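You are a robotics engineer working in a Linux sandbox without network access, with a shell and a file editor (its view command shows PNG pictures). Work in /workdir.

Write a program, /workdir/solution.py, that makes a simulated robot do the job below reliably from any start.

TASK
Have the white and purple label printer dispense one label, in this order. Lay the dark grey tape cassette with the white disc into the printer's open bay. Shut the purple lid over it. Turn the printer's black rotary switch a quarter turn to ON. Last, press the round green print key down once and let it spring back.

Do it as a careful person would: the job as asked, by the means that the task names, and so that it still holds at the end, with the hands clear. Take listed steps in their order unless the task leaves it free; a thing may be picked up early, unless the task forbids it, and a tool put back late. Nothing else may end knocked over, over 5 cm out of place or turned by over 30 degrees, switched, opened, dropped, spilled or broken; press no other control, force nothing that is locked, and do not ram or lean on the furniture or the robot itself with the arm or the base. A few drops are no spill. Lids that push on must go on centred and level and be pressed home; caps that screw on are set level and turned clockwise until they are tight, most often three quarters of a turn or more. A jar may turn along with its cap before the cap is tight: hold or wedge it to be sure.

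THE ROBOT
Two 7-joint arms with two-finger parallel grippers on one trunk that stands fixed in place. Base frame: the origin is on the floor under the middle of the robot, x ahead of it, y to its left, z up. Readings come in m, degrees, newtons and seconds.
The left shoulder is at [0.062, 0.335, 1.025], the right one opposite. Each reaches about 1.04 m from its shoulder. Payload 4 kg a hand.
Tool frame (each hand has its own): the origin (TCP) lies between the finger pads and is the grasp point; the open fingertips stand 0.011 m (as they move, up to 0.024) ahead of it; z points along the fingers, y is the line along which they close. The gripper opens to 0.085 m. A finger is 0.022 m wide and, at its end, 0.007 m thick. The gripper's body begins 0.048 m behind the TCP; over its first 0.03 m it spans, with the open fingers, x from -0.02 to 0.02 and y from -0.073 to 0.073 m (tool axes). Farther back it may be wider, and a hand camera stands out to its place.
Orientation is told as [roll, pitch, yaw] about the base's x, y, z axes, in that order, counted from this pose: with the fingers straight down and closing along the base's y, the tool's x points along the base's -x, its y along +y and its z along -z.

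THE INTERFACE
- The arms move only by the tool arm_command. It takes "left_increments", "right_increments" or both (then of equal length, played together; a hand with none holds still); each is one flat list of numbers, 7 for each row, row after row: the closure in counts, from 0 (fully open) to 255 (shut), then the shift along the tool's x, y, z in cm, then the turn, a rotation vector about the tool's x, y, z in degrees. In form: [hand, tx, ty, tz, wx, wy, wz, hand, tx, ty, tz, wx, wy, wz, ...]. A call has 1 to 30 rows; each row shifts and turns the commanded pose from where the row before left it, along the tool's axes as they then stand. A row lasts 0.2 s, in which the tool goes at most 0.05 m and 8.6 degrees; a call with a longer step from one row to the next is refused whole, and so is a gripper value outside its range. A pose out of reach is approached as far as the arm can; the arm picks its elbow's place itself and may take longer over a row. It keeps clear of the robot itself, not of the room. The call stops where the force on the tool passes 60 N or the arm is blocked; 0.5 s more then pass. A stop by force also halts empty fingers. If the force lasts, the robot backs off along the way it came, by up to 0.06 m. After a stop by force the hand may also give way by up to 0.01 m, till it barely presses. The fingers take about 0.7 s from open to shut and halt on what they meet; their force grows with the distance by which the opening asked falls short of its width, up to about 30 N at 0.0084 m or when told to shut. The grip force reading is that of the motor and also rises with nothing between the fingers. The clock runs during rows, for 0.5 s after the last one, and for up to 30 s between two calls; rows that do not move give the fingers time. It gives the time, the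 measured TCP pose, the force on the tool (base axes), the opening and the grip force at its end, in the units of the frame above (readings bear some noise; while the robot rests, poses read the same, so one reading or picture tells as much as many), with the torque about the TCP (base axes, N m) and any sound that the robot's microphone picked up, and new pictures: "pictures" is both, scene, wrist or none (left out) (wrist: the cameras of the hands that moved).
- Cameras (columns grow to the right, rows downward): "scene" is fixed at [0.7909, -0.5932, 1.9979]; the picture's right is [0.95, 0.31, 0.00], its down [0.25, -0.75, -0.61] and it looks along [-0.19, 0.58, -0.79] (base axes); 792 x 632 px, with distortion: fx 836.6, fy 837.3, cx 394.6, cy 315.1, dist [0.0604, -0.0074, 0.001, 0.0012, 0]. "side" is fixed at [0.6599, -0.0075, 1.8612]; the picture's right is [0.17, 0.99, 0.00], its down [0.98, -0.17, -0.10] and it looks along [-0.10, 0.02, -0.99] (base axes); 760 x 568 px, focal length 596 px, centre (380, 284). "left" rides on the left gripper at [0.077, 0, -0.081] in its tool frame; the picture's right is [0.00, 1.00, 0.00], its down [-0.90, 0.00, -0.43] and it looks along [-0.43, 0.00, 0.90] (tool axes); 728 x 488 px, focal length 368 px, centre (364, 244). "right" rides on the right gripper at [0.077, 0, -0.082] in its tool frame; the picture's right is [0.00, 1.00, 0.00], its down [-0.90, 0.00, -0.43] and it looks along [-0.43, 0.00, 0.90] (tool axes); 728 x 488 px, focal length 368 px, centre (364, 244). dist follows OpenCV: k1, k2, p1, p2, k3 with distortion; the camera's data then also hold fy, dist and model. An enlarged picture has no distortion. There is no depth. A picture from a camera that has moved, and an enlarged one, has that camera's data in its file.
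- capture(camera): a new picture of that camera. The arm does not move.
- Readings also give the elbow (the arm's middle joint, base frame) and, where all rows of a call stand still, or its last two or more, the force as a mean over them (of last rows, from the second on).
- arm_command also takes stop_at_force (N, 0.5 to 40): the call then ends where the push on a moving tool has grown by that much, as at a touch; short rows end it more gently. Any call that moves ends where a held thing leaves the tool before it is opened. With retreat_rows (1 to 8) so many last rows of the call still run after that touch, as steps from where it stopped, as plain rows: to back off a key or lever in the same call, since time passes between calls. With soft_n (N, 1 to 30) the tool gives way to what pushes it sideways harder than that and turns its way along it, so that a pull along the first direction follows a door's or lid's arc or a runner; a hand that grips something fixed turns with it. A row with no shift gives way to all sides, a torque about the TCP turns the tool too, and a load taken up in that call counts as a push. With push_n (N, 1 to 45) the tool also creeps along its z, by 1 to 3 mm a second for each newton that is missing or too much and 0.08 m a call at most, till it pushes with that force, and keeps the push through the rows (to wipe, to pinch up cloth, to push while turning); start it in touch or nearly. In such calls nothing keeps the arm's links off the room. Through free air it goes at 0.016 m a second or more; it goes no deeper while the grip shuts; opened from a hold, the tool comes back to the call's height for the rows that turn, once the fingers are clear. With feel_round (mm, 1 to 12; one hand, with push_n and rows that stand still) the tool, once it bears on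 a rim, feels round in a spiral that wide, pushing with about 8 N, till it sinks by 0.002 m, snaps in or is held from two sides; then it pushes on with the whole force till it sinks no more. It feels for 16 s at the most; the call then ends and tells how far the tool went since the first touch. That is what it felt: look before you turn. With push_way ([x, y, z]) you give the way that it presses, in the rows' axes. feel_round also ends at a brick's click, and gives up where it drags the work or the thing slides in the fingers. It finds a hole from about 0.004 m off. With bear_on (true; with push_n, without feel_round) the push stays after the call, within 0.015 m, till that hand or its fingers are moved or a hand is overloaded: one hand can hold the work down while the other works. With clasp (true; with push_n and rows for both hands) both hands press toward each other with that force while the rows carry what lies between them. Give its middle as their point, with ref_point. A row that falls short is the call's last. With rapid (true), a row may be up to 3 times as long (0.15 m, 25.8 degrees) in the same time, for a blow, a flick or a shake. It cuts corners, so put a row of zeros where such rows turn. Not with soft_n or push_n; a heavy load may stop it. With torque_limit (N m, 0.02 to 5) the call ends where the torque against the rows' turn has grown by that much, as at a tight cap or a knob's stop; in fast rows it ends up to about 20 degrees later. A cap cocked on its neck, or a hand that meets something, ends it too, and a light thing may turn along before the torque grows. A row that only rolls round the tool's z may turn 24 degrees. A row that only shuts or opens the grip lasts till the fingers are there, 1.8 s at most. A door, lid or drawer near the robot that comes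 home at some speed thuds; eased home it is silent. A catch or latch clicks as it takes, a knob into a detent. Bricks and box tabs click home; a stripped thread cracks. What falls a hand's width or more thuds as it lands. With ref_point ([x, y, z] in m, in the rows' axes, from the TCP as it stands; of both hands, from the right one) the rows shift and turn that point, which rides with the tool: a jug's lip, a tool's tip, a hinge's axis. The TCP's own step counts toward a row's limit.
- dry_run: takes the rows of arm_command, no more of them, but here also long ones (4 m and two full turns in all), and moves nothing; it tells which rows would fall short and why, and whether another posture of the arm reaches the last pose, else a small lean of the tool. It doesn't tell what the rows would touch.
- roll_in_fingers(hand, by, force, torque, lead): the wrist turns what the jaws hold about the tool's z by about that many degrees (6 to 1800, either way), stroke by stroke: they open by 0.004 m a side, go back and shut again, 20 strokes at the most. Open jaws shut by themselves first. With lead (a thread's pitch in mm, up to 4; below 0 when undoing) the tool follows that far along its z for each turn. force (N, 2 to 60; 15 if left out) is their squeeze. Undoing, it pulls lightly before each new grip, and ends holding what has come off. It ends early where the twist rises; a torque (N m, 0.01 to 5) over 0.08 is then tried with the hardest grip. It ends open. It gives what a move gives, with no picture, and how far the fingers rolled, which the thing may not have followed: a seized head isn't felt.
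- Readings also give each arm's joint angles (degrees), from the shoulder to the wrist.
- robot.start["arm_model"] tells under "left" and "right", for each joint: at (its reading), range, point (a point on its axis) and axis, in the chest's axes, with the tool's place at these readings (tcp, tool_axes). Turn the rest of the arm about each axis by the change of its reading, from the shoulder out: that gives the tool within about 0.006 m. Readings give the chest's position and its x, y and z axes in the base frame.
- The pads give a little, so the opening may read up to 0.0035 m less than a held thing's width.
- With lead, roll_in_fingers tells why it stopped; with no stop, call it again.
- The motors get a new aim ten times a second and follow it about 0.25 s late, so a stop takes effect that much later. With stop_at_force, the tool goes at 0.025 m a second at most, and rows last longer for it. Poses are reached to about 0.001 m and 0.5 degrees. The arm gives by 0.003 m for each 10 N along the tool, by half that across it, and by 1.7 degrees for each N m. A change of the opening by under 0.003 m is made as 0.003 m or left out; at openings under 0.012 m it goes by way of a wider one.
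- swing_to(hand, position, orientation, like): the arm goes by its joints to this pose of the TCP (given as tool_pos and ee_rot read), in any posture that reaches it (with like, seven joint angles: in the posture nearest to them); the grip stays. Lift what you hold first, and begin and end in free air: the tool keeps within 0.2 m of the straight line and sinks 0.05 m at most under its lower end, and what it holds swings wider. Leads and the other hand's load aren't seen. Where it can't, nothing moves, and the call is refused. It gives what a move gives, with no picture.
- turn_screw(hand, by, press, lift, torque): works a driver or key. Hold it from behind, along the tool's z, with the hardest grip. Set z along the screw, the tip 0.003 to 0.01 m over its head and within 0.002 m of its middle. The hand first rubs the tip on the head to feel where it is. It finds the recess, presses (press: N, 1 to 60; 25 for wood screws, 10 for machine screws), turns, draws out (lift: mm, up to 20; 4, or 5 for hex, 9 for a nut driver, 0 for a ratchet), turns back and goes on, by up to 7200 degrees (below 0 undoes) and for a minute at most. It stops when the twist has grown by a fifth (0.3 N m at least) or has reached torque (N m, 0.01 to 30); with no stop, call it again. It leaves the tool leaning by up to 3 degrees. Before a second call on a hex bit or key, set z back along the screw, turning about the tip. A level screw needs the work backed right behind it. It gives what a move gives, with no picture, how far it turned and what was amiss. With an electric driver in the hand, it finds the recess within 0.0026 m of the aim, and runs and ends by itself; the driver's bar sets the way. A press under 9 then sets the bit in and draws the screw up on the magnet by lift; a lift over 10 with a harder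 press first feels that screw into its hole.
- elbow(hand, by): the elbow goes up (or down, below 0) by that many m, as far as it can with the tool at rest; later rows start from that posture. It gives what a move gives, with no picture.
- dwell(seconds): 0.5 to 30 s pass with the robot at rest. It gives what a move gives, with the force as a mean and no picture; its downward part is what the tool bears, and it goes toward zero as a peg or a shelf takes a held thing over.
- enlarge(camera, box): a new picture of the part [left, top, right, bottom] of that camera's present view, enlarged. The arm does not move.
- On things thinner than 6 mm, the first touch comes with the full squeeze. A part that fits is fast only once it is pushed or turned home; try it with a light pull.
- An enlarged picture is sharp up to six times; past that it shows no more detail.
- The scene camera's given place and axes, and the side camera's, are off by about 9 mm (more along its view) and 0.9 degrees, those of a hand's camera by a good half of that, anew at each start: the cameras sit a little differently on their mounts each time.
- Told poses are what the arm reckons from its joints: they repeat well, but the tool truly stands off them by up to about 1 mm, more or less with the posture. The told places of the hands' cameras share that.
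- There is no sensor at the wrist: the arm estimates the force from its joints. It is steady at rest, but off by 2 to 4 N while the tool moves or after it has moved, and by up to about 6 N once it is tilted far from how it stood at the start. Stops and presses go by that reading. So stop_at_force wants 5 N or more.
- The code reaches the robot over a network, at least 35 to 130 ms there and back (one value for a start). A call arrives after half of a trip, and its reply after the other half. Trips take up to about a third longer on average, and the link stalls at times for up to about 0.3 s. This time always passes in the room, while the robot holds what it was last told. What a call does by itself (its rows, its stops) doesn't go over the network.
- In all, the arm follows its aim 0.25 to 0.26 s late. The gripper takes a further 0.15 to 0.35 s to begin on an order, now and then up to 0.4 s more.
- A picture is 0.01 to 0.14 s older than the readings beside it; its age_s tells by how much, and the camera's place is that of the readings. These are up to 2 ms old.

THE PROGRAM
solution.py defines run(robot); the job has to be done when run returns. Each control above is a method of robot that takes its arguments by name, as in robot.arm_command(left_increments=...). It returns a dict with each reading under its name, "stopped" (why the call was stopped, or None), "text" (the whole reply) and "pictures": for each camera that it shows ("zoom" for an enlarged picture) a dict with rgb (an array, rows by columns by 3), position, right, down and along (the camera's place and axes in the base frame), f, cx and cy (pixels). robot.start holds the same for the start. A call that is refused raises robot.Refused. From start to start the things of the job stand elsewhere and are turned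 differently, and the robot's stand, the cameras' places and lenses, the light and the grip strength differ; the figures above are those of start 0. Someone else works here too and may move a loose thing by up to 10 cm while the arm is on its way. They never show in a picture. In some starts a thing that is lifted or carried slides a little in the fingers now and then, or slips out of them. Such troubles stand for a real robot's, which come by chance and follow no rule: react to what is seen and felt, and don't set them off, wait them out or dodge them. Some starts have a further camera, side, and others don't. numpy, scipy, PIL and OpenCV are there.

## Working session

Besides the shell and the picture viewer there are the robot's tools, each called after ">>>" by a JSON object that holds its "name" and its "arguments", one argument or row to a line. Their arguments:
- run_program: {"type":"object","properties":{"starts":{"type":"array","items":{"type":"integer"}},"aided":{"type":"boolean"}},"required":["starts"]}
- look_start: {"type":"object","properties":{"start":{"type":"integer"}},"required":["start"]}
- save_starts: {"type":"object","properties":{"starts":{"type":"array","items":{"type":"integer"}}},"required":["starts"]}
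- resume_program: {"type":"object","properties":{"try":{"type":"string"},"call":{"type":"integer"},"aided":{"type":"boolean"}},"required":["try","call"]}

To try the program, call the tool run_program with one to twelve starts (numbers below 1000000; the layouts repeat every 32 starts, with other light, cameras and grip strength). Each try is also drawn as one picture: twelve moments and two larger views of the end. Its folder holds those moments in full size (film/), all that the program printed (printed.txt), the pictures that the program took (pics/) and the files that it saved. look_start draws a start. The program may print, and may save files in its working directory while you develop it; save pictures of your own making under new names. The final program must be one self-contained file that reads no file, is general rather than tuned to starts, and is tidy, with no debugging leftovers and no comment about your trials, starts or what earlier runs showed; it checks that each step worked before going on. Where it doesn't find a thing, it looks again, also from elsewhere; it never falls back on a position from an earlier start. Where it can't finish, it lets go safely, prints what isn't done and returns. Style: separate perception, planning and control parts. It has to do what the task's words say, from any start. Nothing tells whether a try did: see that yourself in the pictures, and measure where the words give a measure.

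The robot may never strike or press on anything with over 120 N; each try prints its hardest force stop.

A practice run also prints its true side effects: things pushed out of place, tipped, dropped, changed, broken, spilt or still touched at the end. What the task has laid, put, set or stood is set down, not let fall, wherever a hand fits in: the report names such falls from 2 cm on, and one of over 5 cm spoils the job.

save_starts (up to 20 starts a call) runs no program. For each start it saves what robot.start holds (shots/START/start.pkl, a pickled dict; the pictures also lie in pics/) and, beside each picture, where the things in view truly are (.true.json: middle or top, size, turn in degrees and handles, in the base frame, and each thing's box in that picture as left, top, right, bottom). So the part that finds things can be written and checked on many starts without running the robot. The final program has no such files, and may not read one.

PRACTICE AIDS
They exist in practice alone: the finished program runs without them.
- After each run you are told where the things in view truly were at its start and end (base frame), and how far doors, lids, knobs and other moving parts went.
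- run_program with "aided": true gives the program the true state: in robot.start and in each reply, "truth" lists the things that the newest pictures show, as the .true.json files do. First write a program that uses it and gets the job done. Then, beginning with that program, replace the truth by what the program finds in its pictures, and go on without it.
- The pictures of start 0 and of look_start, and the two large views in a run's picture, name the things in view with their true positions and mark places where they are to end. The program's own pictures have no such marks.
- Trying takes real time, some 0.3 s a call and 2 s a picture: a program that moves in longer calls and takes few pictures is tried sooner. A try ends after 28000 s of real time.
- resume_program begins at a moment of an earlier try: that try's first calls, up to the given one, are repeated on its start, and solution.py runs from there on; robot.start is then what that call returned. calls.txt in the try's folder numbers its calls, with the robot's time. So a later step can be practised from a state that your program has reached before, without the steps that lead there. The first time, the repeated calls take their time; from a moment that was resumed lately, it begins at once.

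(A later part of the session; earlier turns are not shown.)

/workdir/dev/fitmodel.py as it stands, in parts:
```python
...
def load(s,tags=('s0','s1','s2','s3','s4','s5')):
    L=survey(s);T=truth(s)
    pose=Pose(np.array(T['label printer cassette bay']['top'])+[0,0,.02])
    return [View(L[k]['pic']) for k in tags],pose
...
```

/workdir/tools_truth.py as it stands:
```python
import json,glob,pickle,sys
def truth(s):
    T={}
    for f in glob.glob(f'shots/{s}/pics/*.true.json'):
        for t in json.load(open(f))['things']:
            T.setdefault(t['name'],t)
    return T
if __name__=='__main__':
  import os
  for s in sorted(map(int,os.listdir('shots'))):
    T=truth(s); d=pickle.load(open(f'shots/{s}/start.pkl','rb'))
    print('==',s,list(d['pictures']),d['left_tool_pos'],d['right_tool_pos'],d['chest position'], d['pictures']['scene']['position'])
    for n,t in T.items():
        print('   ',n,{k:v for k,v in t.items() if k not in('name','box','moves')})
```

```bash
cd /workdir && cat src/25_things.py src/30_view.py
```

```text
# -------------------------------------------------------- shapes of the things

# The printer's frame: origin in the middle of the bay's rim, x toward the lid's hinge, z up.
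TABLE_LEVEL = -0.06
BAY_FLOOR = -0.02
BAY_HALF_WIDTH = 0.034
PRINTER_FRONT = -0.105
PRINTER_MIDDLE = np.array([-0.025, -0.035, 0.0])
HINGE = np.array([0.041, 0.0, 0.002])
LID_LENGTH = 0.088
LID_OPEN = 110.0
LID_CATCH = np.array([-0.04, 0.0, 0.0046])
SWITCH_PIVOT = np.array([0.0, -0.085, 0.0])
SWITCH_SKIRT = 0.009
SWITCH_ON = -45.0
KEY_TOP = np.array([-0.075, -0.09, -0.013])
KEY_RADIUS = 0.0102
KEY_TRAVEL = 0.005
LAMP = np.array([-0.0746, -0.0548, -0.022])
TRAY = grid(np.linspace(-0.06, 0.016, 12), np.linspace(0.056, 0.082, 6), [-0.037])

# Boxes (low corner, high corner): body, tray, bay, switch block, switch, key.
PRINTER_BOXES = np.array([
    [(-0.105, -0.125, -0.06), (0.045, 0.047, -0.025)],
    [(-0.075, 0.045, -0.06), (0.03, 0.09, -0.037)],
    [(-0.04, -0.04, -0.06), (0.043, 0.04, 0.0)],
    [(-0.042, -0.125, -0.06), (0.042, -0.045, 0.001)],
    [(-0.014, -0.099, 0.0), (0.014, -0.071, 0.03)],
    [(-0.09, -0.105, -0.06), (-0.06, -0.075, -0.012)],
])
OPEN_LID_BOX = np.array([[(0.039, -0.04, 0.0), (0.075, 0.04, 0.09)]])

PRINTER_OUTLINE = (
    loop(rectangle((-0.0277, 0.0269), (-0.1119, -0.0571), 0.0009), NOT_PURPLE)
    + line((0.0406, -0.12, -0.0015), (0.0406, -0.055, -0.0015), PURPLE)
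    + line((-0.035, -0.1213, -0.0015), (0.035, -0.1213, -0.0015), PURPLE, depth=0.016)
    + line((0.0267, 0.065, -0.037), (0.0267, 0.085, -0.037), PURPLE, count=6)
    + line((0.02, 0.0857, -0.037), (-0.068, 0.0857, -0.037), PURPLE)
    + loop(circle((-0.0748, -0.0897, -0.0129), KEY_RADIUS), NOT_PURPLE, count=1)
    + loop(circle((-0.0748, -0.0897, -0.0215), 0.0147), DARK, depth=0.0027, count=1))
OPEN_PRINTER_OUTLINE = (
    PRINTER_OUTLINE
    + loop(circle(LAMP, 0.0049, 12), DARK, depth=0.002, count=1)
    + line((0.0386, -0.038, -0.0002), (0.0386, 0.038, -0.0002), BRIGHT)
    + line((0.03, 0.0384, -0.0002), (-0.038, 0.0384, -0.0002), BRIGHT)
    + line((-0.038, -0.0397, -0.0002), (0.038, -0.0397, -0.0002), BRIGHT)
    + line((-0.0345, 0.032, -0.0002), (-0.0345, -0.032, -0.0002), DARK))
PRINTER_PATTERN = Pattern(
    marked=np.vstack([loop(rectangle((-0.035, 0.034), (-0.117, -0.051), 0), PURPLE, count=3).points,
                      grid([-0.05, -0.02, 0.01], [0.065, 0.078], [-0.037])]),
    plain=np.vstack([grid([-0.016, 0.016], [-0.101, -0.069], [0]),
                     grid([-0.095, -0.065], [-0.115, -0.06, -0.02, 0.025], [-0.025]),
                     grid([-0.02, 0.02], [-0.14, 0.11], [-0.02]), grid([0.055], [-0.11, -0.08], [0])]))
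SWITCH_PATTERN = Pattern(marked=grid([0.005, 0.0065, 0.008, 0.0095], [0], [0.0285]),
                         plain=grid([-0.004, 0.001, 0.005, 0.008], [-0.003, 0.003], [0.0285]))

# The cassette's frame: origin in its middle, z toward the side with the disc.
CASSETTE_WIDTH = 0.062
CASSETTE_HEIGHT = 0.016
CASSETTE_BODY = grid([-0.031, 0.031], [-0.031, 0.031], [-0.008, 0.008])
DISC_CENTRE = np.array([0.008, 0.006, 0.006])
DISC_RADIUS = 0.0182
CASSETTE_OUTLINE = (loop(circle(DISC_CENTRE, DISC_RADIUS, 14), BRIGHT, count=2)
                    + loop(rectangle((-0.0252, 0.0091), (-0.0271, -0.0149), 0.0061), BRIGHT, count=7))
CASSETTE_PATTERN = Pattern(
    marked=np.vstack([circle(DISC_CENTRE, 0.014, 6),
                      grid(np.linspace(-0.023, 0.007, 7), [-0.0255, -0.0165], [0.006])]),
    plain=np.vstack([grid([-0.024, -0.016], [-0.009, 0.001, 0.011, 0.022], [0.006]),
                     grid([0.014, 0.023], [-0.024, -0.016], [0.006]), grid([-0.008, 0.025], [0.025], [0.006])]))

# The hand, in the tool frame.
FULL_OPENING = 0.085
PAD_HALF_WIDTH = 0.011
WRIST_BEHIND = 0.3095
HAND_BODY = [grid([-0.06, 0.0], [-0.04, 0.04], [-0.125, -0.09]), grid([0.0, 0.1], [-0.045, 0.045], [-0.165, -0.08]),
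             np.vstack([circle((0, 0, z), 0.047, 8) for z in (-0.085, -0.2)])]


def closure_for(opening):
    return round(np.interp(opening, [0, 0.013, 0.045, 0.0625, 0.0745, FULL_OPENING], [255, 215, 120, 70, 32, 0]))


def fingertip(opening):
    """How far the fingertips stand ahead of the TCP."""
    return np.interp(opening, [0, 0.013, 0.04, 0.0625, FULL_OPENING], [0.0241, 0.0246, 0.0228, 0.0183, 0.0111])


def low_corner(opening):
    """Midway between the fingertips' lower corners, which lead a leaning hand."""
    return np.array([-PAD_HALF_WIDTH, 0.0, fingertip(opening)])


def finger_parts(opening):
    """The corner points of the fingers' convex parts."""
    y, z = opening / 2, fingertip(opening)
    pad = [(y, z), (y + 0.008, z), (y + 0.014, z - 0.018), (y + 0.028, z - 0.05), (y, z - 0.06)]
    links = [(y - 0.004, z - 0.045), (y + 0.028, z - 0.045), (max(0.062, y + 0.031), -0.065), (0.06, -0.09),
             (0.02, -0.09)]
    return [np.array([(x, side * y, z) for x in (-half, half) for y, z in profile])
            for side in (-1, 1) for half, profile in ((PAD_HALF_WIDTH, pad), (0.02, links))]


def lid_point(angle, radius):
    return HINGE + radius * np.array([-np.cos(np.radians(angle)), 0.0, np.sin(np.radians(angle))])


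# ---------------------------------------------------------------- perception


class View:
    """A picture in linear light and without distortion, with the camera that took it."""

    def __init__(self, picture, mount=Pose()):
        rgb = (np.asarray(picture["rgb"], np.float32) / 255) ** 2.2
        self.focal = np.array([picture["f"], picture.get("fy", picture["f"])])
        self.centre = np.array([picture["cx"], picture["cy"]])
        if picture.get("dist") is not None:
            matrix = np.vstack([np.column_stack([np.diag(self.focal), self.centre]), UP])
            rgb = cv2.undistort(rgb, matrix, np.asarray(picture["dist"], float))
        axes = np.column_stack([picture["right"], picture["down"], picture["along"]])
        self.told = Pose(picture["position"], Rotation.from_matrix(axes).as_matrix())
        self.mount = mount
        red, green, blue = cv2.split(cv2.GaussianBlur(rgb, (0, 0), 0.7))
        self.grey = (red + green + blue) / 3
        self.purple = (red + blue) / 2 - green
        self.purpleness = np.clip((np.minimum(red, blue) - green) / (self.grey + 0.003) / 0.3, 0, 1)
        self.greenness = (green - np.maximum(red, blue)) / (self.grey + 0.003)
        self.hidden = np.zeros(self.grey.shape, np.uint8)

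    @property
    def camera(self):
        return self.told @ self.mount

    def project(self, points, camera=None):
        local = (camera or self.camera).local(points)
        return local[..., :2] / np.maximum(local[..., 2:], 1e-3) * self.focal + self.centre

    def ray(self, pixel):
        """The line of sight through a pixel, one metre deep."""
        return self.camera.R @ np.append((pixel - self.centre) / self.focal, 1.0)

    def hide(self, points, margin=5):
        """Marks what lies behind the hull of these points."""
        hull = cv2.convexHull(np.clip(self.project(points), -5000, 5000).astype(np.int32))
        cv2.fillConvexPoly(self.hidden, hull, 1)
        cv2.polylines(self.hidden, [hull], True, 1, 2 * margin)

    def sample(self, image, pixels):
        """The image's values at these pixels; NaN outside of it and where it is hidden."""
        coordinates = np.moveaxis(pixels[..., ::-1], -1, 0)
        values = map_coordinates(image, coordinates, order=1, cval=np.nan, prefilter=False)
        return np.where(map_coordinates(self.hidden, coordinates, order=0), np.nan, values)

    def silhouette(self, outline, pose):
        """The outline's points as they bound the thing from here, and its outward normals in the picture."""
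        wall_in_sight = np.cross(outline.tangents, pose.local(self.camera.p) - outline.points)[:, 2] < 0
        points = outline.points - np.outer(outline.depth * wall_in_sight, UP)
        along = unit(self.project(pose.at(points + 1e-4 * outline.tangents)) - self.project(pose.at(points)))
        return points, np.column_stack([-along[:, 1], along[:, 0]])

    def match(self, outline, pose, reach):
        """Seeks each edge within reach pixels: gives points, normals, pixels found and the number in view."""
        points, normals = self.silhouette(outline, pose)
        pixels = self.project(pose.at(points))
        offsets = np.arange(-reach - 1.5, reach + 1.6, 0.5)
        probes = pixels[:, None] + offsets[:, None] * normals[:, None]
        grey = self.sample(self.grey, probes)
        by_colour = outline.shade[:, None] >= PURPLE
        profile = np.where(by_colour, 2.5 * self.sample(self.purple, probes), grey)
        profile *= np.where(outline.shade % 2, -1, 1)[:, None]
        drop = np.nan_to_num(profile[:, :-4] - profile[:, 4:])
        offsets = offsets[2:-2]
        best = 1 + np.argmax((drop * (1 - 0.5 * (offsets / reach) ** 2))[:, 1:-1], axis=1)
        rows = np.arange(len(best))
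        best = np.clip(best + np.argmax([drop[rows, best + k] for k in (-1, 0, 1)], axis=0) - 1, 1, len(offsets) - 2)
        before, peak, after = (drop[rows, best + k] for k in (-1, 0, 1))
        in_view = np.isfinite(grey[:, len(offsets) // 2 + np.array([-2, 6])]).all(axis=1)
        found = in_view & (peak >= np.maximum(before, after)) & (peak > 0.003 + 0.15 * np.nan_to_num(grey[rows, best + 2]))
        shift = offsets[best] + 0.25 * (after - before) / np.maximum(2 * peak - before - after, 1e-6)
        return points[found], normals[found], (pixels + shift[:, None] * normals)[found], in_view.sum()


@dataclass
class Fit:
    pose: Pose
    mount: Pose
    share: float
    count: int


def fit_outline(views, outline, guess, spread, reaches, mount_spread=None):
    """Moves a thing, and with mount_spread the camera on its mount too, till its outline meets the edges seen.

    The spreads tell how far each of the six coordinates is likely to be off (m, rad). The fit's share
    is the part of the outline that was met in the worst of the views.
    """
    sigma = np.concatenate([spread, np.zeros(6) if mount_spread is None else mount_spread])
    basis = np.diag(sigma)[:, sigma > 0]
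    first_mount = views[0].mount
    x = np.zeros(basis.shape[1])

    def place(values):
        twists = basis @ values
        return guess.nudged(twists[:6]), first_mount.nudged(twists[6:])

    def misses(values):
        pose, mount = place(values)
        return [np.sum((view.project(pose.at(points), view.told @ mount) - pixels) * normals, axis=1)
                for view, (points, normals, pixels, _) in zip(views, matches)]

    for reach in reaches:
        pose, mount = place(x)
        for view in views:
            view.mount = mount
        matches = [view.match(outline, pose, reach) for view in views]
        for tolerance in (0.6, 0.3, 0.2, 0.2):
            miss = np.concatenate(misses(x))
            slopes = np.array([np.concatenate(misses(x + step)) - miss for step in 1e-3 * np.eye(len(x))]) / 1e-3
            weighted = slopes / (1 + (miss / (tolerance * reach)) ** 2) / (0.3 * reach) ** 2
            x = x - np.linalg.solve(weighted @ slopes.T + np.eye(len(x)), weighted @ miss + x)
    met = [np.sum(np.abs(miss) < 1.5) for miss in misses(x)]
    share = min(count / max(match[3], 1) for count, match in zip(met, matches))
    return Fit(*place(x), share, min(met))
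```

```bash
cd /workdir && cat src/35_find.py; cat dev/pl.py dev/data.py dev/t2.py
```

```text
def pattern_scores(view, quality, pattern, origins, turns):
    """How well the pattern fits (1 at best) for each origin and turn; quality is an image from 0 to 1."""
    def mean(points):
        placed = origins[:, None, None] + np.einsum("tij,nj->tni", turns, points)
        return np.nan_to_num(view.sample(quality, view.project(placed)) - 0.5).mean(axis=-1)

    return mean(pattern.marked) - mean(pattern.plain)


def best_placement(view, quality, pattern, anchor, pixel, depths, turns):
    """The best score and pose of a thing whose anchor point is seen at this pixel."""
    origins = view.camera.p + np.outer(depths, view.ray(pixel))
    scores = pattern_scores(view, quality, Pattern(pattern.marked - anchor, pattern.plain - anchor), origins, turns)
    i, k = np.unravel_index(np.argmax(scores), scores.shape)
    return scores[i, k], Pose(origins[i] - turns[k] @ anchor, turns[k])


def round_spots(view, image, levels, least_fill):
    """Centre and long diameter of each oval that stands out of the image at one of these levels."""
    spots = []
    for level in levels:
        mask = ((image > level) & (view.hidden == 0)).astype(np.uint8)
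        for contour in cv2.findContours(mask, cv2.RETR_LIST, cv2.CHAIN_APPROX_NONE)[0]:
            if not 16 <= len(contour) <= 600:
                continue
            centre, axes, _ = cv2.fitEllipse(cv2.convexHull(contour) if len(contour) > 60 else contour) \
                if len(cv2.convexHull(contour)) >= 5 else ((0, 0), (1, 9), 0)
            fill = -cv2.contourArea(contour, oriented=True) / (np.pi / 4 * axes[0] * axes[1] + 1)
            known = any(np.hypot(*(spot - centre)) < 0.2 * size < 0.25 * max(axes) for spot, size in spots)
            if least_fill < fill < 1.1 and min(axes) > 0.45 * max(axes) and not known:
                spots.append((np.array(centre), max(axes) + 1))
    return spots


LEVEL_TURNS = turn("z", np.arange(0, 360, 4)[:, None])


def track_printer(views, guess, outline, height_spread=0.0, mount_spread=None):
    """Fits the printer's outline near a guess: the purple edges first, as they can't be mistaken."""
    spread = [0.02, 0.02, height_spread, 0, 0, 0.1]
    scale = views[0].focal[0] / views[0].camera.distance_to(guess)
    reaches = np.maximum(scale * np.array([0.012, 0.006, 0.003]), 2.5)
    rough = fit_outline(views, outline[outline.shade >= PURPLE], guess, spread, reaches, mount_spread)
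    fit = fit_outline(views, outline, rough.pose, spread, (4, 2.5), mount_spread)
    return fit if fit.share > 0.6 and fit.count >= 45 else None


def find_printer(view, outline):
    """Seeks the printer in the whole picture, starting from its green key."""
    candidates = [best_placement(view, view.purpleness, PRINTER_PATTERN, KEY_TOP, pixel,
                                 2 * KEY_RADIUS * view.focal[0] / size * np.geomspace(0.75, 1.5, 25), LEVEL_TURNS)
                  for pixel, size in round_spots(view, view.greenness, (0.5, 0.8), 0.7)]
    for score, pose in sorted(candidates, key=lambda candidate: -candidate[0])[:3]:
        fit = score > 0.35 and track_printer([view], pose, outline, height_spread=0.05)
        if fit:
            return fit.pose
    return None


def track_cassette(view, guess):
    """Fits the cassette's disc and label near a guess."""
    scale = view.focal[0] / view.camera.distance_to(guess)
    reaches = np.maximum(scale * np.array([0.005, 0.002, 0.001, 0.0]), 2.5)
    fit = fit_outline([view], CASSETTE_OUTLINE, guess, [0.01, 0.01, 0.01, 0.15, 0.15, 0.1], reaches)
    return fit.pose if fit.share > 0.85 and fit.count >= 38 else None


def find_cassette(view):
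    """Seeks the cassette in the whole picture, lying level or aslant, starting from its white disc."""
    slopes = [np.eye(3)] + [turn("z", way) @ turn("y", slope) @ turn("z", -way)
                            for slope in (22, 42) for way in range(0, 360, 45)]
    candidates = []
    for pixel, size in round_spots(view, view.grey, np.geomspace(0.04, 0.8, 8), 0.88):
        white = view.grey[tuple(np.clip(pixel[::-1].astype(int), 0, np.array(view.grey.shape) - 1))]
        whiteness = np.clip(view.grey / (0.35 * white + 1e-3) - 0.6, 0, 1)
        depths = 2 * DISC_RADIUS * view.focal[0] / size * np.geomspace(0.9, 1.35, 8)
        for slope in slopes:
            score, pose = best_placement(view, whiteness, CASSETTE_PATTERN, DISC_CENTRE, pixel, depths,
                                         slope @ LEVEL_TURNS)
            candidates.append((score - 0.002 * pose.slope, pose))
            if score < 0.45 and pose.slope == 0:
                break
    for score, pose in sorted(candidates, key=lambda candidate: -candidate[0])[:6]:
        pose = score > 0.6 and track_cassette(view, pose)
        if pose:
            return pose
    return None


def lid_angle(view, printer):
    """The angle at which the lid's free edge parts purple from what lies beyond it, or None."""
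    def contrast(angle):
        inside, outside = (view.sample(view.purpleness, view.project(printer.at(points + across))) for points, across in (
            (np.array([lid_point(angle, r) for r in (0.02, 0.05, 0.07, LID_LENGTH - 0.003)])[:, None], grid([0], [-0.034, 0, 0.034], [0])),
            (np.array([lid_point(angle, LID_LENGTH + 0.004)])[:, None], grid([0], [-0.03, -0.015, 0, 0.015, 0.03], [0]))))
        return np.nan_to_num(inside - 0.5).mean() - np.nan_to_num(outside - 0.5).mean()

    angles = np.arange(0, LID_OPEN + 5)
    scores = np.array([contrast(angle) for angle in angles])
    return angles, scores


def switch_bearing(view, printer):
    """Where the white mark on the switch points, in the printer's frame, or None."""
    bearings = np.arange(-60.0, 61.0)
    white = np.nanmax(view.sample(view.grey, view.project(printer.at(SWITCH_PIVOT + circle((0, 0, 0.0285), 0.007, 60)))),
                      initial=0.02)
    scores = pattern_scores(view, np.clip(view.grey / white, 0, 1), SWITCH_PATTERN, printer.at([SWITCH_PIVOT]),
                            printer.R @ turn("z", bearings[:, None]))[0]
    return bearings[np.argmax(scores)], scores.max()


def lamp_lit(view, printer):
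    lamp, deck = (np.mean(view.sample(view.grey, view.project(printer.at(points))))
                  for points in (circle(LAMP, 0.002, 4), circle(LAMP, 0.011, 8)))
    return lamp / deck


def label_out(view, printer):
    """Whether something pale lies on the purple tray."""
    purpleness, grey = (view.sample(image, view.project(printer.at(TRAY))) for image in (view.purpleness, view.grey))
    bare = np.nanmedian(grey[purpleness > 0.5]) if np.any(purpleness > 0.5) else np.inf
    return np.mean((purpleness < 0.3) & (grey > 3 * bare))


import sys,time;sys.path.insert(0,'/workdir/dev')
for f in ('00_head','10_geometry','20_outline','25_things','30_view','35_find'): exec(open(f'/workdir/src/{f}.py').read())
from data import *
def hview(e,mount=Pose()):
    v=View(e['pic'],mount)
    for part in finger_parts(e['w']): v.hide(Pose(e['p'],e['R']).at(part),8)
    return v
import glob,pickle,numpy as np,sys
sys.path.insert(0,'/workdir')
from tools_truth import truth
def survey(s):
    f=glob.glob(f'/workdir/runs/01[01]_start{s}/log.pkl')[0]
    return {e['tag']:e for e in pickle.load(open(f,'rb'))}
from pl import *
t0=time.time();st={}
for s in range(20):
    T=truth(s);bay=np.array(T['label printer cassette bay']['top'])+[0,0,.02];c=T['tape cassette']
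    d=pickle.load(open(f'shots/{s}/start.pkl','rb'));L=survey(s)
    V={k:View(p) for k,p in d['pictures'].items()};V.update({k:hview(L[k]) for k in('over','s0','s3','c0','c1')})
    row=''
    for k,v in V.items():
        p=find_printer(v,OPEN_PRINTER_OUTLINE);q=find_cassette(v)
        row+=f' {k}:'+('-' if p is None else f'{np.linalg.norm(p.p-bay)*1e3:.0f},{p.yaw:.0f}')+'/'+('-' if q is None else f"{np.linalg.norm(q.p-c['centre'])*1e3:.0f},{wrap(q.yaw-c['yaw']):.0f}")
    print(s,row)
print(time.time()-t0)
```

```bash
cd /workdir && cat dev/lib.py dev/common.py dev/s1.py; for i in 3 4 5 6 7 8; do echo "--- e$i"; cat dev/e$i.py; done; cat dev/mont.py dev/last.sh tools_truth.py
```

```text
import numpy as np, pickle, json
from scipy.spatial.transform import Rotation as Rot
R0=np.diag([-1.,1.,-1.])
def R_of(rpy): return Rot.from_euler('xyz',rpy,degrees=True).as_matrix()@R0
def rpy_of(R): return Rot.from_matrix(R@R0).as_euler('xyz',degrees=True)
def lean(az,tilt,roll=0):
    R=np.diag([1.,-1.,-1.])
    return Rot.from_euler('z',az,degrees=True).as_matrix()@Rot.from_euler('y',-tilt,degrees=True).as_matrix()@R@Rot.from_euler('z',roll,degrees=True).as_matrix()
class Hand:
    def __init__(s,robot,side):
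        s.r=robot;s.side=side;s.last=robot.start;s.grip=0;s.cp=s.p;s.cR=s.R
    @property
    def p(s): return np.array(s.last[s.side+'_tool_pos'])
    @property
    def R(s): return R_of(s.last[s.side+'_ee_rot'])
    def say(s,tag=''):
        d=s.last;k=s.side
        print(tag,'t',d['clock'],'p',d[k+'_tool_pos'],'rot',d[k+'_ee_rot'],'F',d[k+'_contact_force'],'T',d[k+'_torque'],'w',d[k+'_gripper_width'],'gf',d[k+'_gripper_force'],'q',d[k+'_joint angles'],'el',d[k+'_elbow'],'stop',d['stopped'],[ (x,d[x]) for x in d if 'sound' in x])
    def rows(s,way,step=0.04,turn=7):
        p,R=s.cp,s.cR;out=[]
        for (p1,R1) in way:
            p1=np.array(p1,float)
            rv=Rot.from_matrix(R.T@R1).as_rotvec()
            n=max(1,int(np.ceil(max(np.linalg.norm(p1-p)/step,np.degrees(np.linalg.norm(rv))/turn))))
            dp=(p1-p)/n
            for i in range(n):
                out.append([s.grip,*(R.T@dp*100),*np.degrees(rv/n)])
                R=R@Rot.from_rotvec(rv/n).as_matrix()
            p=p1
        return out
    def cmd(s,rows,**k):
        for i in range(0,len(rows),30):
            s.last=s.r.arm_command(**{s.side+'_increments':[float(x) for r in rows[i:i+30] for x in r]},**k)
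            if s.last['stopped']:
                s.cp=s.p;s.cR=s.R
                break
            for r in rows[i:i+30]:
                s.cp=s.cp+s.cR@np.array(r[1:4])/100; s.cR=s.cR@Rot.from_rotvec(r[4:],degrees=True).as_matrix()
        return s.last
    def go(s,p,R=None,step=0.04,turn=7,**k):
        return s.cmd(s.rows([(p,s.cR if R is None else R)],step,turn),**k)
    def sync(s): s.cp=s.p;s.cR=s.R
    def hold(s,g,n=1,**k):
        s.grip=g
        return s.cmd([[g,0,0,0,0,0,0]]*n,**k)
    def flip(s):
        sg=-1 if s.side=='left' else 1
        s.cmd([[s.grip,0,0,0,0,0,sg*22.5]]*8)
def tr(d,name):
    for t in d['truth']:
        if t['name']==name: return t
SH={'left':np.array([0.06,0.33,1.025]),'right':np.array([0.06,-0.33,1.025])}
def reach(p,R,side='left'): return np.linalg.norm(np.array(p)-0.3095*R[:,2]-SH[side])
def tip(w): return np.interp(w,[0,0.013,0.04,0.0625,0.0853],[0.0241,0.0246,0.0228,0.0183,0.0111])
def corner(R,w): return R[:,2]*tip(w)-R[:,0]*0.011
def zoom_on(robot,cam,X,half):
    p=robot.start['pictures'][cam]
    X=np.array(X)-p['position']
    u=p['cx']+p['f']*X@p['right']/(X@p['along']); v=p['cy']+p['f']*X@p['down']/(X@p['along'])
    h=half*p['f']/(X@p['along']);H,W=p['rgb'].shape[:2]
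    return robot.enlarge(camera=cam,box=[int(max(0,u-h*1.25)),int(max(0,v-h)),int(min(W,u+h*1.25)),int(min(v+h,H))])
class Ex:
    def __init__(s,robot,bay):
        s.robot=robot;s.L=Hand(robot,'left');s.log=[];s.bay=np.array(bay)
        s.sc=robot.capture(camera='scene')['pictures']['scene']
    def shot(s,tag):
        L=s.L;L.say(tag)
        d=s.robot.capture(camera='left'); s.log.append((tag,L.last[L.side+'_tool_pos'],L.last[L.side+'_ee_rot'],d['pictures']['left'],d['truth']))
        pickle.dump(s.log,open('log.pkl','wb'))
        s.show(d)
        return d
    def show(s,d):
        print('     ','; '.join(f"{t['name'].split()[-1]} "+(str(t['now']) if 'now' in t else f"{t.get('centre')} {t.get('tilt')} {t.get('yaw')}") for t in d['truth'] if t['name'].split()[-1] in('cassette','lid','switch','key','printer','label') and 'ceil' not in t['name']))
    def state(s,off=(0,-0.03,0.02),half=0.1):
        p=s.sc;X=s.bay+off-p['position']
        u=p['cx']+p['f']*X@p['right']/(X@p['along']); v=p['cy']+p['f']*X@p['down']/(X@p['along'])
        h=half*p['f']/(X@p['along']);H,W=p['rgb'].shape[:2]
        s.show(s.robot.enlarge(camera='scene',box=[int(max(0,u-h*1.25)),int(max(0,v-h)),int(min(W,u+h*1.25)),int(min(v+h,H))]))
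def extra(d):
    return [l for l in d['text'].split('\n') if not l.startswith(('left','right','chest','clock'))]
def run(robot):
    bay=np.array(tr(robot.start,'label printer cassette bay')['top'])+[0,0,0.02]
    c=tr(robot.start,'tape cassette')
    rng=np.random.default_rng(int(abs(c['centre'][0])*1e4+abs(c['yaw'])))
    Rr=Hand(robot,'right')
    v=Rr.p-SH['right'];a=np.degrees(np.arctan2(v[1],v[0]))
    if a>0:
        way=[]
        for k in np.linspace(0,-a,6)[1:]:
            Q=Rot.from_euler('z',k,degrees=True).as_matrix();way.append((SH['right']+Q@v,Q@Rr.R))
        Rr.cmd(Rr.rows(way))
    L=Hand(robot,'left'); L.flip()
    log=[]
    def shot(tag,d):
        pass
        p=dict(d['pictures']['left'])
        log.append(dict(tag=tag,p=L.p,R=L.R,w=d['left_gripper_width'],pic=p,truth=d['truth']))
    def look(tag,T,az,tilt,roll,d):
        while reach(T-d*lean(az,tilt)[:,2],lean(az,tilt))>0.705: d+=0.005;tilt+=0.5
        R=lean(az,tilt,roll)
        L.sync()
        L.cmd(L.rows([(T-d*R[:,2],R)]))
        L.cmd([[0,0,0,0,0,0,0]],pictures='wrist');shot(tag,L.last)
    T=bay+[-0.025,-0.04,0]
    look('over',bay+[-0.10,-0.04,-0.06]+rng.normal(0,0.01,3),0,25,0,0.30)
    T=T+rng.normal(0,0.003,3)
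    for i,(az,t,r) in enumerate([(0,40,0),(-10,45,40),(-10,45,-40),(10,62,0),(-28,40,0),(-15,25,0)]):
        look(f's{i}',T,az,t,r,0.14)
    az=(c['yaw']+20+45)%90-45-20
    cas=np.array(c['centre'])
    look('c0',cas+rng.normal(0,0.004,3),-15,25,0,0.16)
    look('c1',cas,float(np.clip(az,-45,20)),35,0,0.11)
    pickle.dump(log,open('log.pkl','wb'))
--- e3
def run(robot):
    bay=np.array(tr(robot.start,'label printer cassette bay')['top'])+[0,0,0.02]
    c=tr(robot.start,'tape cassette')
    L=Hand(robot,'left'); L.flip()
    log=[]
    def shot(tag):
        L.say(tag)
        d=robot.capture(camera='left'); log.append((tag,L.last[L.side+'_tool_pos'],L.last[L.side+'_ee_rot'],d['pictures']['left'],d['truth']))
        pickle.dump(log,open('log.pkl','wb'))
        return d
    def state():
        d=zoom_on(robot,'scene',bay+[0,-0.03,0.02],0.1)
        for t in d['truth']:
            if 'label' in t['name'] or 'cass' in t['name']: print('   ',t['name'],t.get('now'),t.get('centre'),t.get('tilt'),t.get('yaw'))
    az=(c['yaw']+25+45)%90-45-25
    cas=np.array(c['centre'])
    tilt=next(t for t in range(25,65) if max(reach(bay+[0,0,0.05],lean(0,t)),reach(cas+[0,0,0.05],lean(az,t)))<0.705)
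    print('az',az,'tilt',tilt)
    R=lean(az,tilt); g=cas+[0,0,0.008-0.007]-corner(R,0.062)
    L.go(g+[0,0,0.15],R); shot('high')
    L.go(g+[0,0,0.04],R); d=shot('pre'); print(tr(d,'tape cassette'))
    L.go(g,R,step=0.015); L.go(g,R); shot('at')
    L.hold(255,1); L.say('closed')
    L.go(g+[0,0,0.03],R,step=0.015); d=shot('held'); print(tr(d,'tape cassette'))
    L.go(g+[0,0,0.09],R)
    R=lean(0,tilt); b=bay-corner(R,0.062)
    L.go(b+[0,0,0.04],R); L.go(b+[0,0,0.02],R);  L.go(b+[0,0,0.015],R); shot('over'); state()
    L.go(b+[0,0,-0.003],R,step=0.003,stop_at_force=6); shot('down'); state()
    L.go(L.p+[0,0,0.001],R)
    L.hold(45,1); L.say('open'); 
    L.go(b+[-0.02,0,0.05],R); L.hold(0,1); shot('placed'); state()
    # lid
    H=bay+[0.041,0,0.002]
    def arc(a,r): return H+r*np.array([-np.cos(np.radians(a)),0,np.sin(np.radians(a))])
    L.hold(255,1)
    def lidpose(a,r,R): return arc(a,r)-R[:,2]*(0.024-0.012)+R[:,0]*0.011
    t=next(t for t in range(25,70) if reach(lidpose(110,0.11,lean(0,t)),lean(0,t))<0.712)
    R=lean(0,t); print('lid tilt',t)
    L.go(lidpose(80,0.125,R),R); L.go(lidpose(110,0.105,R),R); shot('lid0'); state()
    L.go(lidpose(112,0.091,R),R,step=0.003,stop_at_force=6); L.say('lid1'); state()
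    for a in (105,100,90,80,70):
        L.go(lidpose(a,0.088,R),R,step=0.005); L.say(f'lid {a}'); print(L.last['text'][-200:]); state()
--- e4
def run(robot):
    E=Ex(robot,[0.83,0.06,0.94]);L=E.L;bay=E.bay
    R=lean(0,32);L.hold(255,1)
    b=bay-corner(R,0)
    L.go(b+[0,0,0.015],R);L.go(b+[0,0,0.015],R)
    L.go(b+[0,0,-0.004],R,step=0.003,stop_at_force=6);L.say('touch');print(extra(L.last));E.state()
    for k in range(12):
        L.cmd([[255,*(L.R.T@[0,0,-0.25]),0,0,0]]+[[255,0,0,0,0,0,0]]*2); L.say(f'deeper {L.p[2]-b[2]:.4f}');print(extra(L.last))
        if k%4==3:E.state()
        if L.last['left_contact_force'][2]>35: break
    L.go(b+[-0.02,0,0.06],R);E.shot('pressed');E.state()
--- e5
def run(robot):
    E=Ex(robot,[0.83,0.06,0.94]);L=E.L;bay=E.bay;L.grip=255
    H=bay+[0.041,0,0.002]
    def arc(a,r): return H+r*np.array([-np.cos(np.radians(a)),0,np.sin(np.radians(a))])
    t=49;R=lean(0,t)
    def lidpose(a,r,R):
        if a>90-t: return arc(a,r)-R[:,2]*(0.024-0.012)+R[:,0]*0.011
        return arc(a,r-0.012)+0.002*np.array([np.sin(np.radians(a)),0,np.cos(np.radians(a))])-corner(R,0)
    L.go(lidpose(80,0.125,R),R); L.sync(); L.go(lidpose(110,0.105,R),R); L.sync()
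    L.go(lidpose(112,0.091,R),R,step=0.005)
    L.cmd(L.rows([(lidpose(a,0.088,R),R) for a in range(105,29,-5)]));L.say('30');E.state()
    L.cmd(L.rows([(lidpose(a,0.088,R),R) for a in range(28,7,-2)]));L.say('8');print(extra(L.last));E.state()
    for a in (6,4,2,0,-2,-4,-8,-12,-16):
        L.go(lidpose(a,0.088,R) if a>0 else lidpose(0,0.088,R)+[0,0,a*0.0013],R);L.say(f'{a} corner {L.p+corner(L.R,0)-bay}');print(extra(L.last))
        if a in(4,0,-4,-16):E.state()
    L.go(lidpose(0,0.088,R)+[0,0,0.05],R);L.hold(0,1);E.shot('shut');E.state()
    L.sync();L.hold(255,1)
    K=bay+[0,-0.085,0]
    R=lean(-25,48)
    for name,off in (('top',[0,0,0]),('block',[-0.032,0,0]),('plate',[-0.02,0,0]),('skirt',np.array([-1,1,0])*0.0065),('base',[-0.075,0.1,0])):
        if name=='skirt':continue
        q=K+off-corner(R,0)
        L.go(q+[0,0,0.045],R);L.sync();L.go(q+[0,0,0.04],R);L.sync()
        L.go(q+[0,0,-0.03],R,step=0.004,stop_at_force=5);print(name,(L.p+corner(L.R,0)-K).round(4),L.last['stopped'])
        L.go(q+[0,0,0.045],R)
    L.hold(0,1);E.state()
--- e6
def run(robot):
    E=Ex(robot,[0.831,0.059,0.94]);L=E.L;bay=E.bay;L.grip=120
    K=bay+[0,-0.085,0];t=55
    def kp(az,h=0.011):
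        R=lean(az,t);f=np.array([np.cos(np.radians(az)),np.sin(np.radians(az)),0])
        return K+0.005*f+[0,0,h]-corner(R,0.012),R
    L.go(*kp(-10,0.06));L.go(*kp(15,0.06));L.sync();L.go(*kp(15,0.045));L.sync();E.shot('above')
    L.go(*kp(15),step=0.01,stop_at_force=8);L.sync();L.go(*kp(15));E.shot('at')
    L.hold(255,1);E.shot('gripped');print(extra(L.last));E.state((0,-0.085,0.02),0.06)
    for az in range(10,-51,-5):
        L.go(*kp(az));L.say(f'az {az}');E.show(L.last);print(extra(L.last))
        if az in(-10,-30,-45):E.shot('');E.state((0,-0.085,0.02),0.06)
        if tr(L.last,'label printer switch')['now']>89:break
    L.hold(120,1);L.say('open');L.go(*kp(az,0.06));E.shot('end');E.state()
--- e7
def run(robot):
    E=Ex(robot,[0.832,0.059,0.94]);L=E.L;bay=E.bay;L.grip=120
    k=np.array(tr(robot.start,'label printer print key')['handles'][0])
    R=lean(-25,35)
    q=k-corner(R,0)
    L.go(q+[0,0,0.09],R);L.hold(255,1);L.sync();L.go(q+[0,0,0.02],R);L.sync();E.shot('above')
    L.go(q+[0,0,0.002],R,step=0.01);L.sync()
    for i in range(16):
        L.go(L.cp+[0,0,-0.0015]);L.say(f'{i} {(L.p+corner(L.R,0)-k).round(4)}');E.show(L.last);print(extra(L.last))
        if tr(L.last,'label printer print key')['now']>0.0048 and L.last['left_contact_force'][2]>10:break
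    E.state()
    L.go(q+[0,0,0.03],R);L.say('up');print(extra(L.last));E.state()
    L.go(q+[-0.02,0.1,0.12],R);L.hold(0,1);print(extra(L.last));E.shot('end');print(extra(robot.dwell(seconds=3)));E.shot('end2');E.state()
    print(robot.capture(camera='side')['truth'])
--- e8
def run(robot):
    L=Hand(robot,'left');Rr=Hand(robot,'right')
    Rr.go([0.30,-0.36,1.25]);Rr.say('park')
    L.flip();L.sync()
    out=[]
    def z(tag,half=0.16):
        p=robot.start['pictures']['scene'];X=L.p-0.1*L.R[:,2]-p['position']
        u=p['cx']+p['f']*X@p['right']/(X@p['along']); v=p['cy']+p['f']*X@p['down']/(X@p['along'])
        h=half*p['f']/(X@p['along']);H,W=p['rgb'].shape[:2]
        out.append((L.p,L.R,L.last['left_gripper_width'],robot.enlarge(camera='scene',box=[int(max(0,u-h*1.25)),int(max(0,v-h)),int(min(W,u+h*1.25)),int(min(v+h,H))])['pictures']['zoom']));L.say(tag)
    cam=robot.start['pictures']['scene']['position'];p=np.array([0.68,0.0,1.05])
    d=p-cam;d/=np.linalg.norm(d)
    zt=np.array([0.9,0,-0.45]);zt-=d*(zt@d);zt/=np.linalg.norm(zt)
    y=-d;R=np.stack([np.cross(y,zt),y,zt],1)
    L.go([0.6,0.1,1.1],lean(0,40));L.go(p,R);z('side')
    L.grip=30
    L.go(p,R@Rot.from_euler('z',80,degrees=True).as_matrix());z('top')
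    L.go(p,lean(0,40))
    L.go([0.824,-0.02,1.03],lean(-20,55));L.say('k')
    L.go([0.824,-0.02,1.03],lean(-45,55));L.say('k')
    for i in range(2):
        L.last=robot.elbow(hand='left',by=0.15);L.say('elbow');print(extra(L.last))
    L.go([0.824,-0.02,1.03],lean(-20,55));L.say('k')
    L.go([0.824,-0.02,1.03],lean(10,55));L.say('k')
    L.last=robot.elbow(hand='left',by=0.15);L.say('elbow');print(extra(L.last))
    for rows in ([0,0,0,20,0,0,0],[0,0,0,-2,0,0,0,0,0,0,0,0,0,300]):
        d=robot.dry_run(left_increments=rows);print({k:v for k,v in d.items() if k!='truth'})
    pickle.dump(out,open('hand.pkl','wb'))
import sys
from PIL import Image, ImageDraw
out=sys.argv[1]; cols=int(sys.argv[2]); w=int(sys.argv[3]); fs=sys.argv[4:]
ims=[Image.open(f).convert('RGB') for f in fs]
h=max(int(w*i.size[1]/i.size[0]) for i in ims)
W=Image.new('RGB',(w*cols,h*((len(ims)+cols-1)//cols)))
for k,(i,f) in enumerate(zip(ims,fs)):
    i=i.resize((w,int(w*i.size[1]/i.size[0])),Image.LANCZOS); ImageDraw.Draw(i).text((3,3),'/'.join(f.split('/')[-3:]),fill='yellow')
    W.paste(i,((k%cols)*w,(k//cols)*h))
W.save(out)
d=$(ls -d /workdir/runs/* | tail -1); echo $d; sed -e 's/ el \[[^]]*\]//' -e 's/the commanded pose now.*got//' $d/printed.txt; ls $d/pics | grep png | tr '\n' ' '
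import json,glob,pickle,sys
def truth(s):
    T={}
    for f in glob.glob(f'shots/{s}/pics/*.true.json'):
        for t in json.load(open(f))['things']:
            T.setdefault(t['name'],t)
    return T
if __name__=='__main__':
  import os
  for s in sorted(map(int,os.listdir('shots'))):
    T=truth(s); d=pickle.load(open(f'shots/{s}/start.pkl','rb'))
    print('==',s,list(d['pictures']),d['left_tool_pos'],d['right_tool_pos'],d['chest position'], d['pictures']['scene']['position'])
    for n,t in T.items():
        print('   ',n,{k:v for k,v in t.items() if k not in('name','box','moves')})
```

View /workdir/start0/pics/000_scene.png

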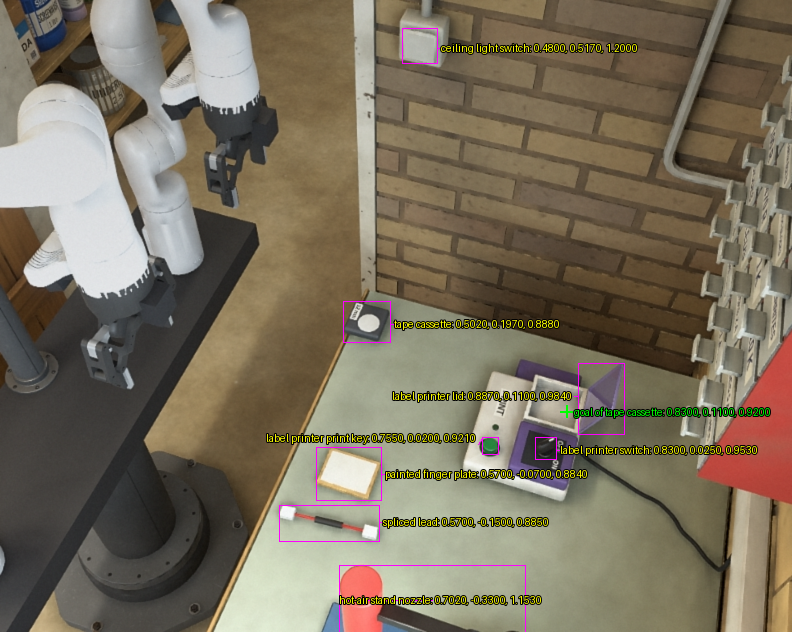

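```bash
cd /workdir && cat > dev/t3.py <<'E'
from pl import *
from PIL import Image
fs=[]
for r in ('004','005','006','007','008'):
    L=pickle.load(open(f'runs/{r}_start1/log.pkl','rb'))
    for i,e in enumerate(L):
        f=f'v/{r}_{i}_{e[0]}.png';Image.fromarray(e[3]['rgb']).save(f);fs.append(f);print(f,e[1],e[2])
print(' '.join(fs))
E
python3 dev/t3.py; for s in 0 1 2 3; do python3 - <<E
import sys;sys.path.insert(0,'/workdir')
from tools_truth import truth
T=truth($s)
for n,t in T.items(): print($s,n,{k:v for k,v in t.items() if k not in('name','box')})
E
done | head -30
```

```text
v/004_0_high.png [0.5632, -0.047, 1.0609] [-0.1, 32.0, 149.6]
v/004_1_pre.png [0.5656, -0.0462, 0.9509] [-0.1, 32.1, 150.0]
v/004_2_at.png [0.5645, -0.0453, 0.9107] [-0.1, 32.1, 150.0]
v/004_3_held.png [0.5655, -0.0452, 0.9409] [0.2, 31.7, 150.2]
v/004_4_over.png [0.8304, 0.0602, 0.9758] [-0.1, 31.8, 179.7]
v/004_5_down.png [0.8298, 0.06, 0.9617] [0.1, 32.2, -179.8]
v/004_6_placed.png [0.8098, 0.0595, 1.0123] [0.0, 32.0, -179.8]
v/004_7_lid0.png [0.9048, 0.0607, 1.057] [0.5, 49.1, -179.6]
v/005_0_pressed.png [0.8072, 0.0588, 0.9948] [-0.6, 30.4, 179.7]
v/006_0_shut.png [0.7838, 0.0585, 1.018] [0.3, 49.1, -179.8]
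v/007_0_above.png [0.8224, -0.0292, 1.0086] [-0.1, 55.1, -164.9]
v/007_1_at.png [0.8224, -0.0275, 0.9743] [0.5, 54.7, -164.8]
v/007_2_gripped.png [0.822, -0.0278, 0.9749] [0.3, 54.7, -165.1]
v/007_3_.png [0.8221, -0.0244, 0.9751] [0.2, 54.9, 170.0]
v/007_4_.png [0.8231, -0.0213, 0.9754] [0.2, 54.9, 149.8]
v/007_5_.png [0.8241, -0.0198, 0.9755] [0.3, 54.8, 135.0]
v/007_6_end.png [0.8239, -0.0193, 1.0243] [0.3, 54.8, 135.0]
v/008_0_above.png [0.7513, -0.0285, 0.9723] [0.1, 35.3, 155.0]
v/008_1_end.png [0.7308, 0.0728, 1.0731] [0.1, 35.0, 155.0]
v/008_2_end2.png [0.7308, 0.0728, 1.0731] [0.1, 35.0, 155.0]
v/004_0_high.png v/004_1_pre.png v/004_2_at.png v/004_3_held.png v/004_4_over.png v/004_5_down.png v/004_6_placed.png v/004_7_lid0.png v/005_0_pressed.png v/006_0_shut.png v/007_0_above.png v/007_1_at.png v/007_2_gripped.png v/007_3_.png v/007_4_.png v/007_5_.png v/007_6_end.png v/008_0_above.png v/008_1_end.png v/008_2_end2.png
0 tape cassette {'centre': [0.502, 0.197, 0.888], 'size': [0.062, 0.062, 0.016], 'yaw': -89.0, 'tilt': 0, 'foot_top_z': [0.88, 0.896]}
0 label printer cassette bay {'top': [0.83, 0.11, 0.92], 'size': [0.068, 0.068], 'yaw': -90.0}
0 label printer lid {'centre': [0.887, 0.11, 0.984], 'handles': [[0.902, 0.11, 1.025]], 'moves': 'turns', 'axis': [0.0, 1.0, 0.0], 'pivot': [0.871, 0.07, 0.942], 'now': 110.0, 'shut_open': [0.0, 110.0]}
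0 label printer switch {'centre': [0.83, 0.025, 0.953], 'handles': [[0.83, 0.025, 0.96]], 'moves': 'turns', 'axis': [0.0, 0.0, -1.0], 'pivot': [0.83, 0.025, 0.94], 'now': 0.0, 'shut_open': [0.0, 90.0]}
0 label printer print key {'centre': [0.755, 0.02, 0.921], 'handles': [[0.755, 0.02, 0.927]], 'moves': 'slides', 'axis': [0.0, 0.0, -1.0], 'now': -0.0, 'shut_open': [0.0, 0.005]}
0 spliced lead {'centre': [0.57, -0.15, 0.885], 'size': [0.14, 0.016, 0.01], 'yaw': 5.0, 'tilt': 0, 'foot_top_z': [0.88, 0.89]}
0 ceiling light switch {'centre': [0.48, 0.517, 1.2], 'handles': [[0.48, 0.513, 1.199]], 'moves': 'turns', 'axis': [1.0, 0.0, 0.0], 'pivot': [0.48, 0.519, 1.2], 'now': 7.0, 'shut_open': [-7.0, 7.0]}
0 painted finger plate {'centre': [0.57, -0.07, 0.884], 'size': [0.08, 0.06, 0.008], 'yaw': 0.0, 'tilt': 0, 'foot_top_z': [0.88, 0.888]}
0 hot-air stand nozzle {'centre': [0.702, -0.33, 1.153], 'handles': [[0.69, -0.33, 1.17]], 'moves': 'slides', 'axis': [0.0, 0.0, -1.0], 'now': 0.0, 'shut_open': [0.0, 0.1]}
1 tape cassette {'centre': [0.565, -0.046, 0.888], 'size': [0.062, 0.062, 0.016], 'yaw': -120.0, 'tilt': 0, 'foot_top_z': [0.88, 0.896]}
1 label printer cassette bay {'top': [0.83, 0.06, 0.92], 'size': [0.068, 0.068], 'yaw': -90.0}
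1 label printer lid {'centre': [0.887, 0.06, 0.984], 'handles': [[0.902, 0.06, 1.025]], 'moves': 'turns', 'axis': [0.0, 1.0, 0.0], 'pivot': [0.871, 0.02, 0.942], 'now': 110.0, 'shut_open': [0.0, 110.0]}
1 label printer switch {'centre': [0.83, -0.025, 0.953], 'handles': [[0.83, -0.025, 0.96]], 'moves': 'turns', 'axis': [0.0, 0.0, -1.0], 'pivot': [0.83, -0.025, 0.94], 'now': 0.0, 'shut_open': [0.0, 90.0]}
1 label printer print key {'centre': [0.755, -0.03, 0.921], 'handles': [[0.755, -0.03, 0.927]], 'moves': 'slides', 'axis': [0.0, 0.0, -1.0], 'now': -0.0, 'shut_open': [0.0, 0.005]}
1 ceiling light switch {'centre': [0.48, 0.467, 1.2], 'handles': [[0.48, 0.463, 1.199]], 'moves': 'turns', 'axis': [1.0, 0.0, 0.0], 'pivot': [0.48, 0.469, 1.2], 'now': 7.0, 'shut_open': [-7.0, 7.0]}
1 painted finger plate {'centre': [0.57, -0.12, 0.884], 'size': [0.08, 0.06, 0.008], 'yaw': 0.0, 'tilt': 0, 'foot_top_z': [0.88, 0.888]}
1 spliced lead {'centre': [0.57, -0.2, 0.885], 'size': [0.14, 0.016, 0.01], 'yaw': 5.0, 'tilt': 0, 'foot_top_z': [0.88, 0.89]}
1 hot-air stand nozzle {'centre': [0.702, -0.38, 1.153], 'handles': [[0.69, -0.38, 1.17]], 'moves': 'slides', 'axis': [0.0, 0.0, -1.0], 'now': 0.0, 'shut_open': [0.0, 0.1]}
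2 tape cassette {'centre': [0.717, 0.112, 0.888], 'size': [0.062, 0.062, 0.016], 'yaw': -14.0, 'tilt': 0, 'foot_top_z': [0.88, 0.896]}
2 label printer cassette bay {'top': [0.88, 0.06, 0.92], 'size': [0.068, 0.068], 'yaw': -90.0}
2 label printer lid {'centre': [0.937, 0.06, 0.984], 'handles': [[0.952, 0.06, 1.025]], 'moves': 'turns', 'axis': [0.0, 1.0, 0.0], 'pivot': [0.921, 0.02, 0.942], 'now': 110.0, 'shut_open': [0.0, 110.0]}
2 label printer switch {'centre': [0.88, -0.025, 0.953], 'handles': [[0.88, -0.025, 0.96]], 'moves': 'turns', 'axis': [0.0, 0.0, -1.0], 'pivot': [0.88, -0.025, 0.94], 'now': 0.0, 'shut_open': [0.0, 90.0]}
2 label printer print key {'centre': [0.805, -0.03, 0.921], 'handles': [[0.805, -0.03, 0.927]], 'moves': 'slides', 'axis': [0.0, 0.0, -1.0], 'now': -0.0, 'shut_open': [0.0, 0.005]}
2 ceiling light switch {'centre': [0.53, 0.467, 1.2], 'handles': [[0.53, 0.463, 1.199]], 'moves': 'turns', 'axis': [1.0, 0.0, 0.0], 'pivot': [0.53, 0.469, 1.2], 'now': 7.0, 'shut_open': [-7.0, 7.0]}
2 painted finger plate {'centre': [0.62, -0.12, 0.884], 'size': [0.08, 0.06, 0.008], 'yaw': 0.0, 'tilt': 0, 'foot_top_z': [0.88, 0.888]}
2 spliced lead {'centre': [0.62, -0.2, 0.885], 'size': [0.14, 0.016, 0.01], 'yaw': 5.0, 'tilt': 0, 'foot_top_z': [0.88, 0.89]}
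3 tape cassette {'centre': [0.576, 0.101, 0.888], 'size': [0.062, 0.062, 0.016], 'yaw': -174.0, 'tilt': 0, 'foot_top_z': [0.88, 0.896]}
3 label printer cassette bay {'top': [0.83, 0.06, 0.92], 'size': [0.068, 0.068], 'yaw': -90.0}
3 label printer lid {'centre': [0.887, 0.06, 0.984], 'handles': [[0.902, 0.06, 1.025]], 'moves': 'turns', 'axis': [0.0, 1.0, 0.0], 'pivot': [0.871, 0.02, 0.942], 'now': 110.0, 'shut_open': [0.0, 110.0]}
3 label printer switch {'centre': [0.83, -0.025, 0.953], 'handles': [[0.83, -0.025, 0.96]], 'moves': 'turns', 'axis': [0.0, 0.0, -1.0], 'pivot': [0.83, -0.025, 0.94], 'now': 0.0, 'shut_open': [0.0, 90.0]}
```

```bash
cd /workdir && python3 dev/mont.py v/m.png 3 620 v/004_2_at.png v/004_4_over.png v/004_6_placed.png v/005_0_pressed.png v/006_0_shut.png v/007_0_above.png v/007_6_end.png v/008_0_above.png v/008_2_end2.png
```

```text
(no output)
```

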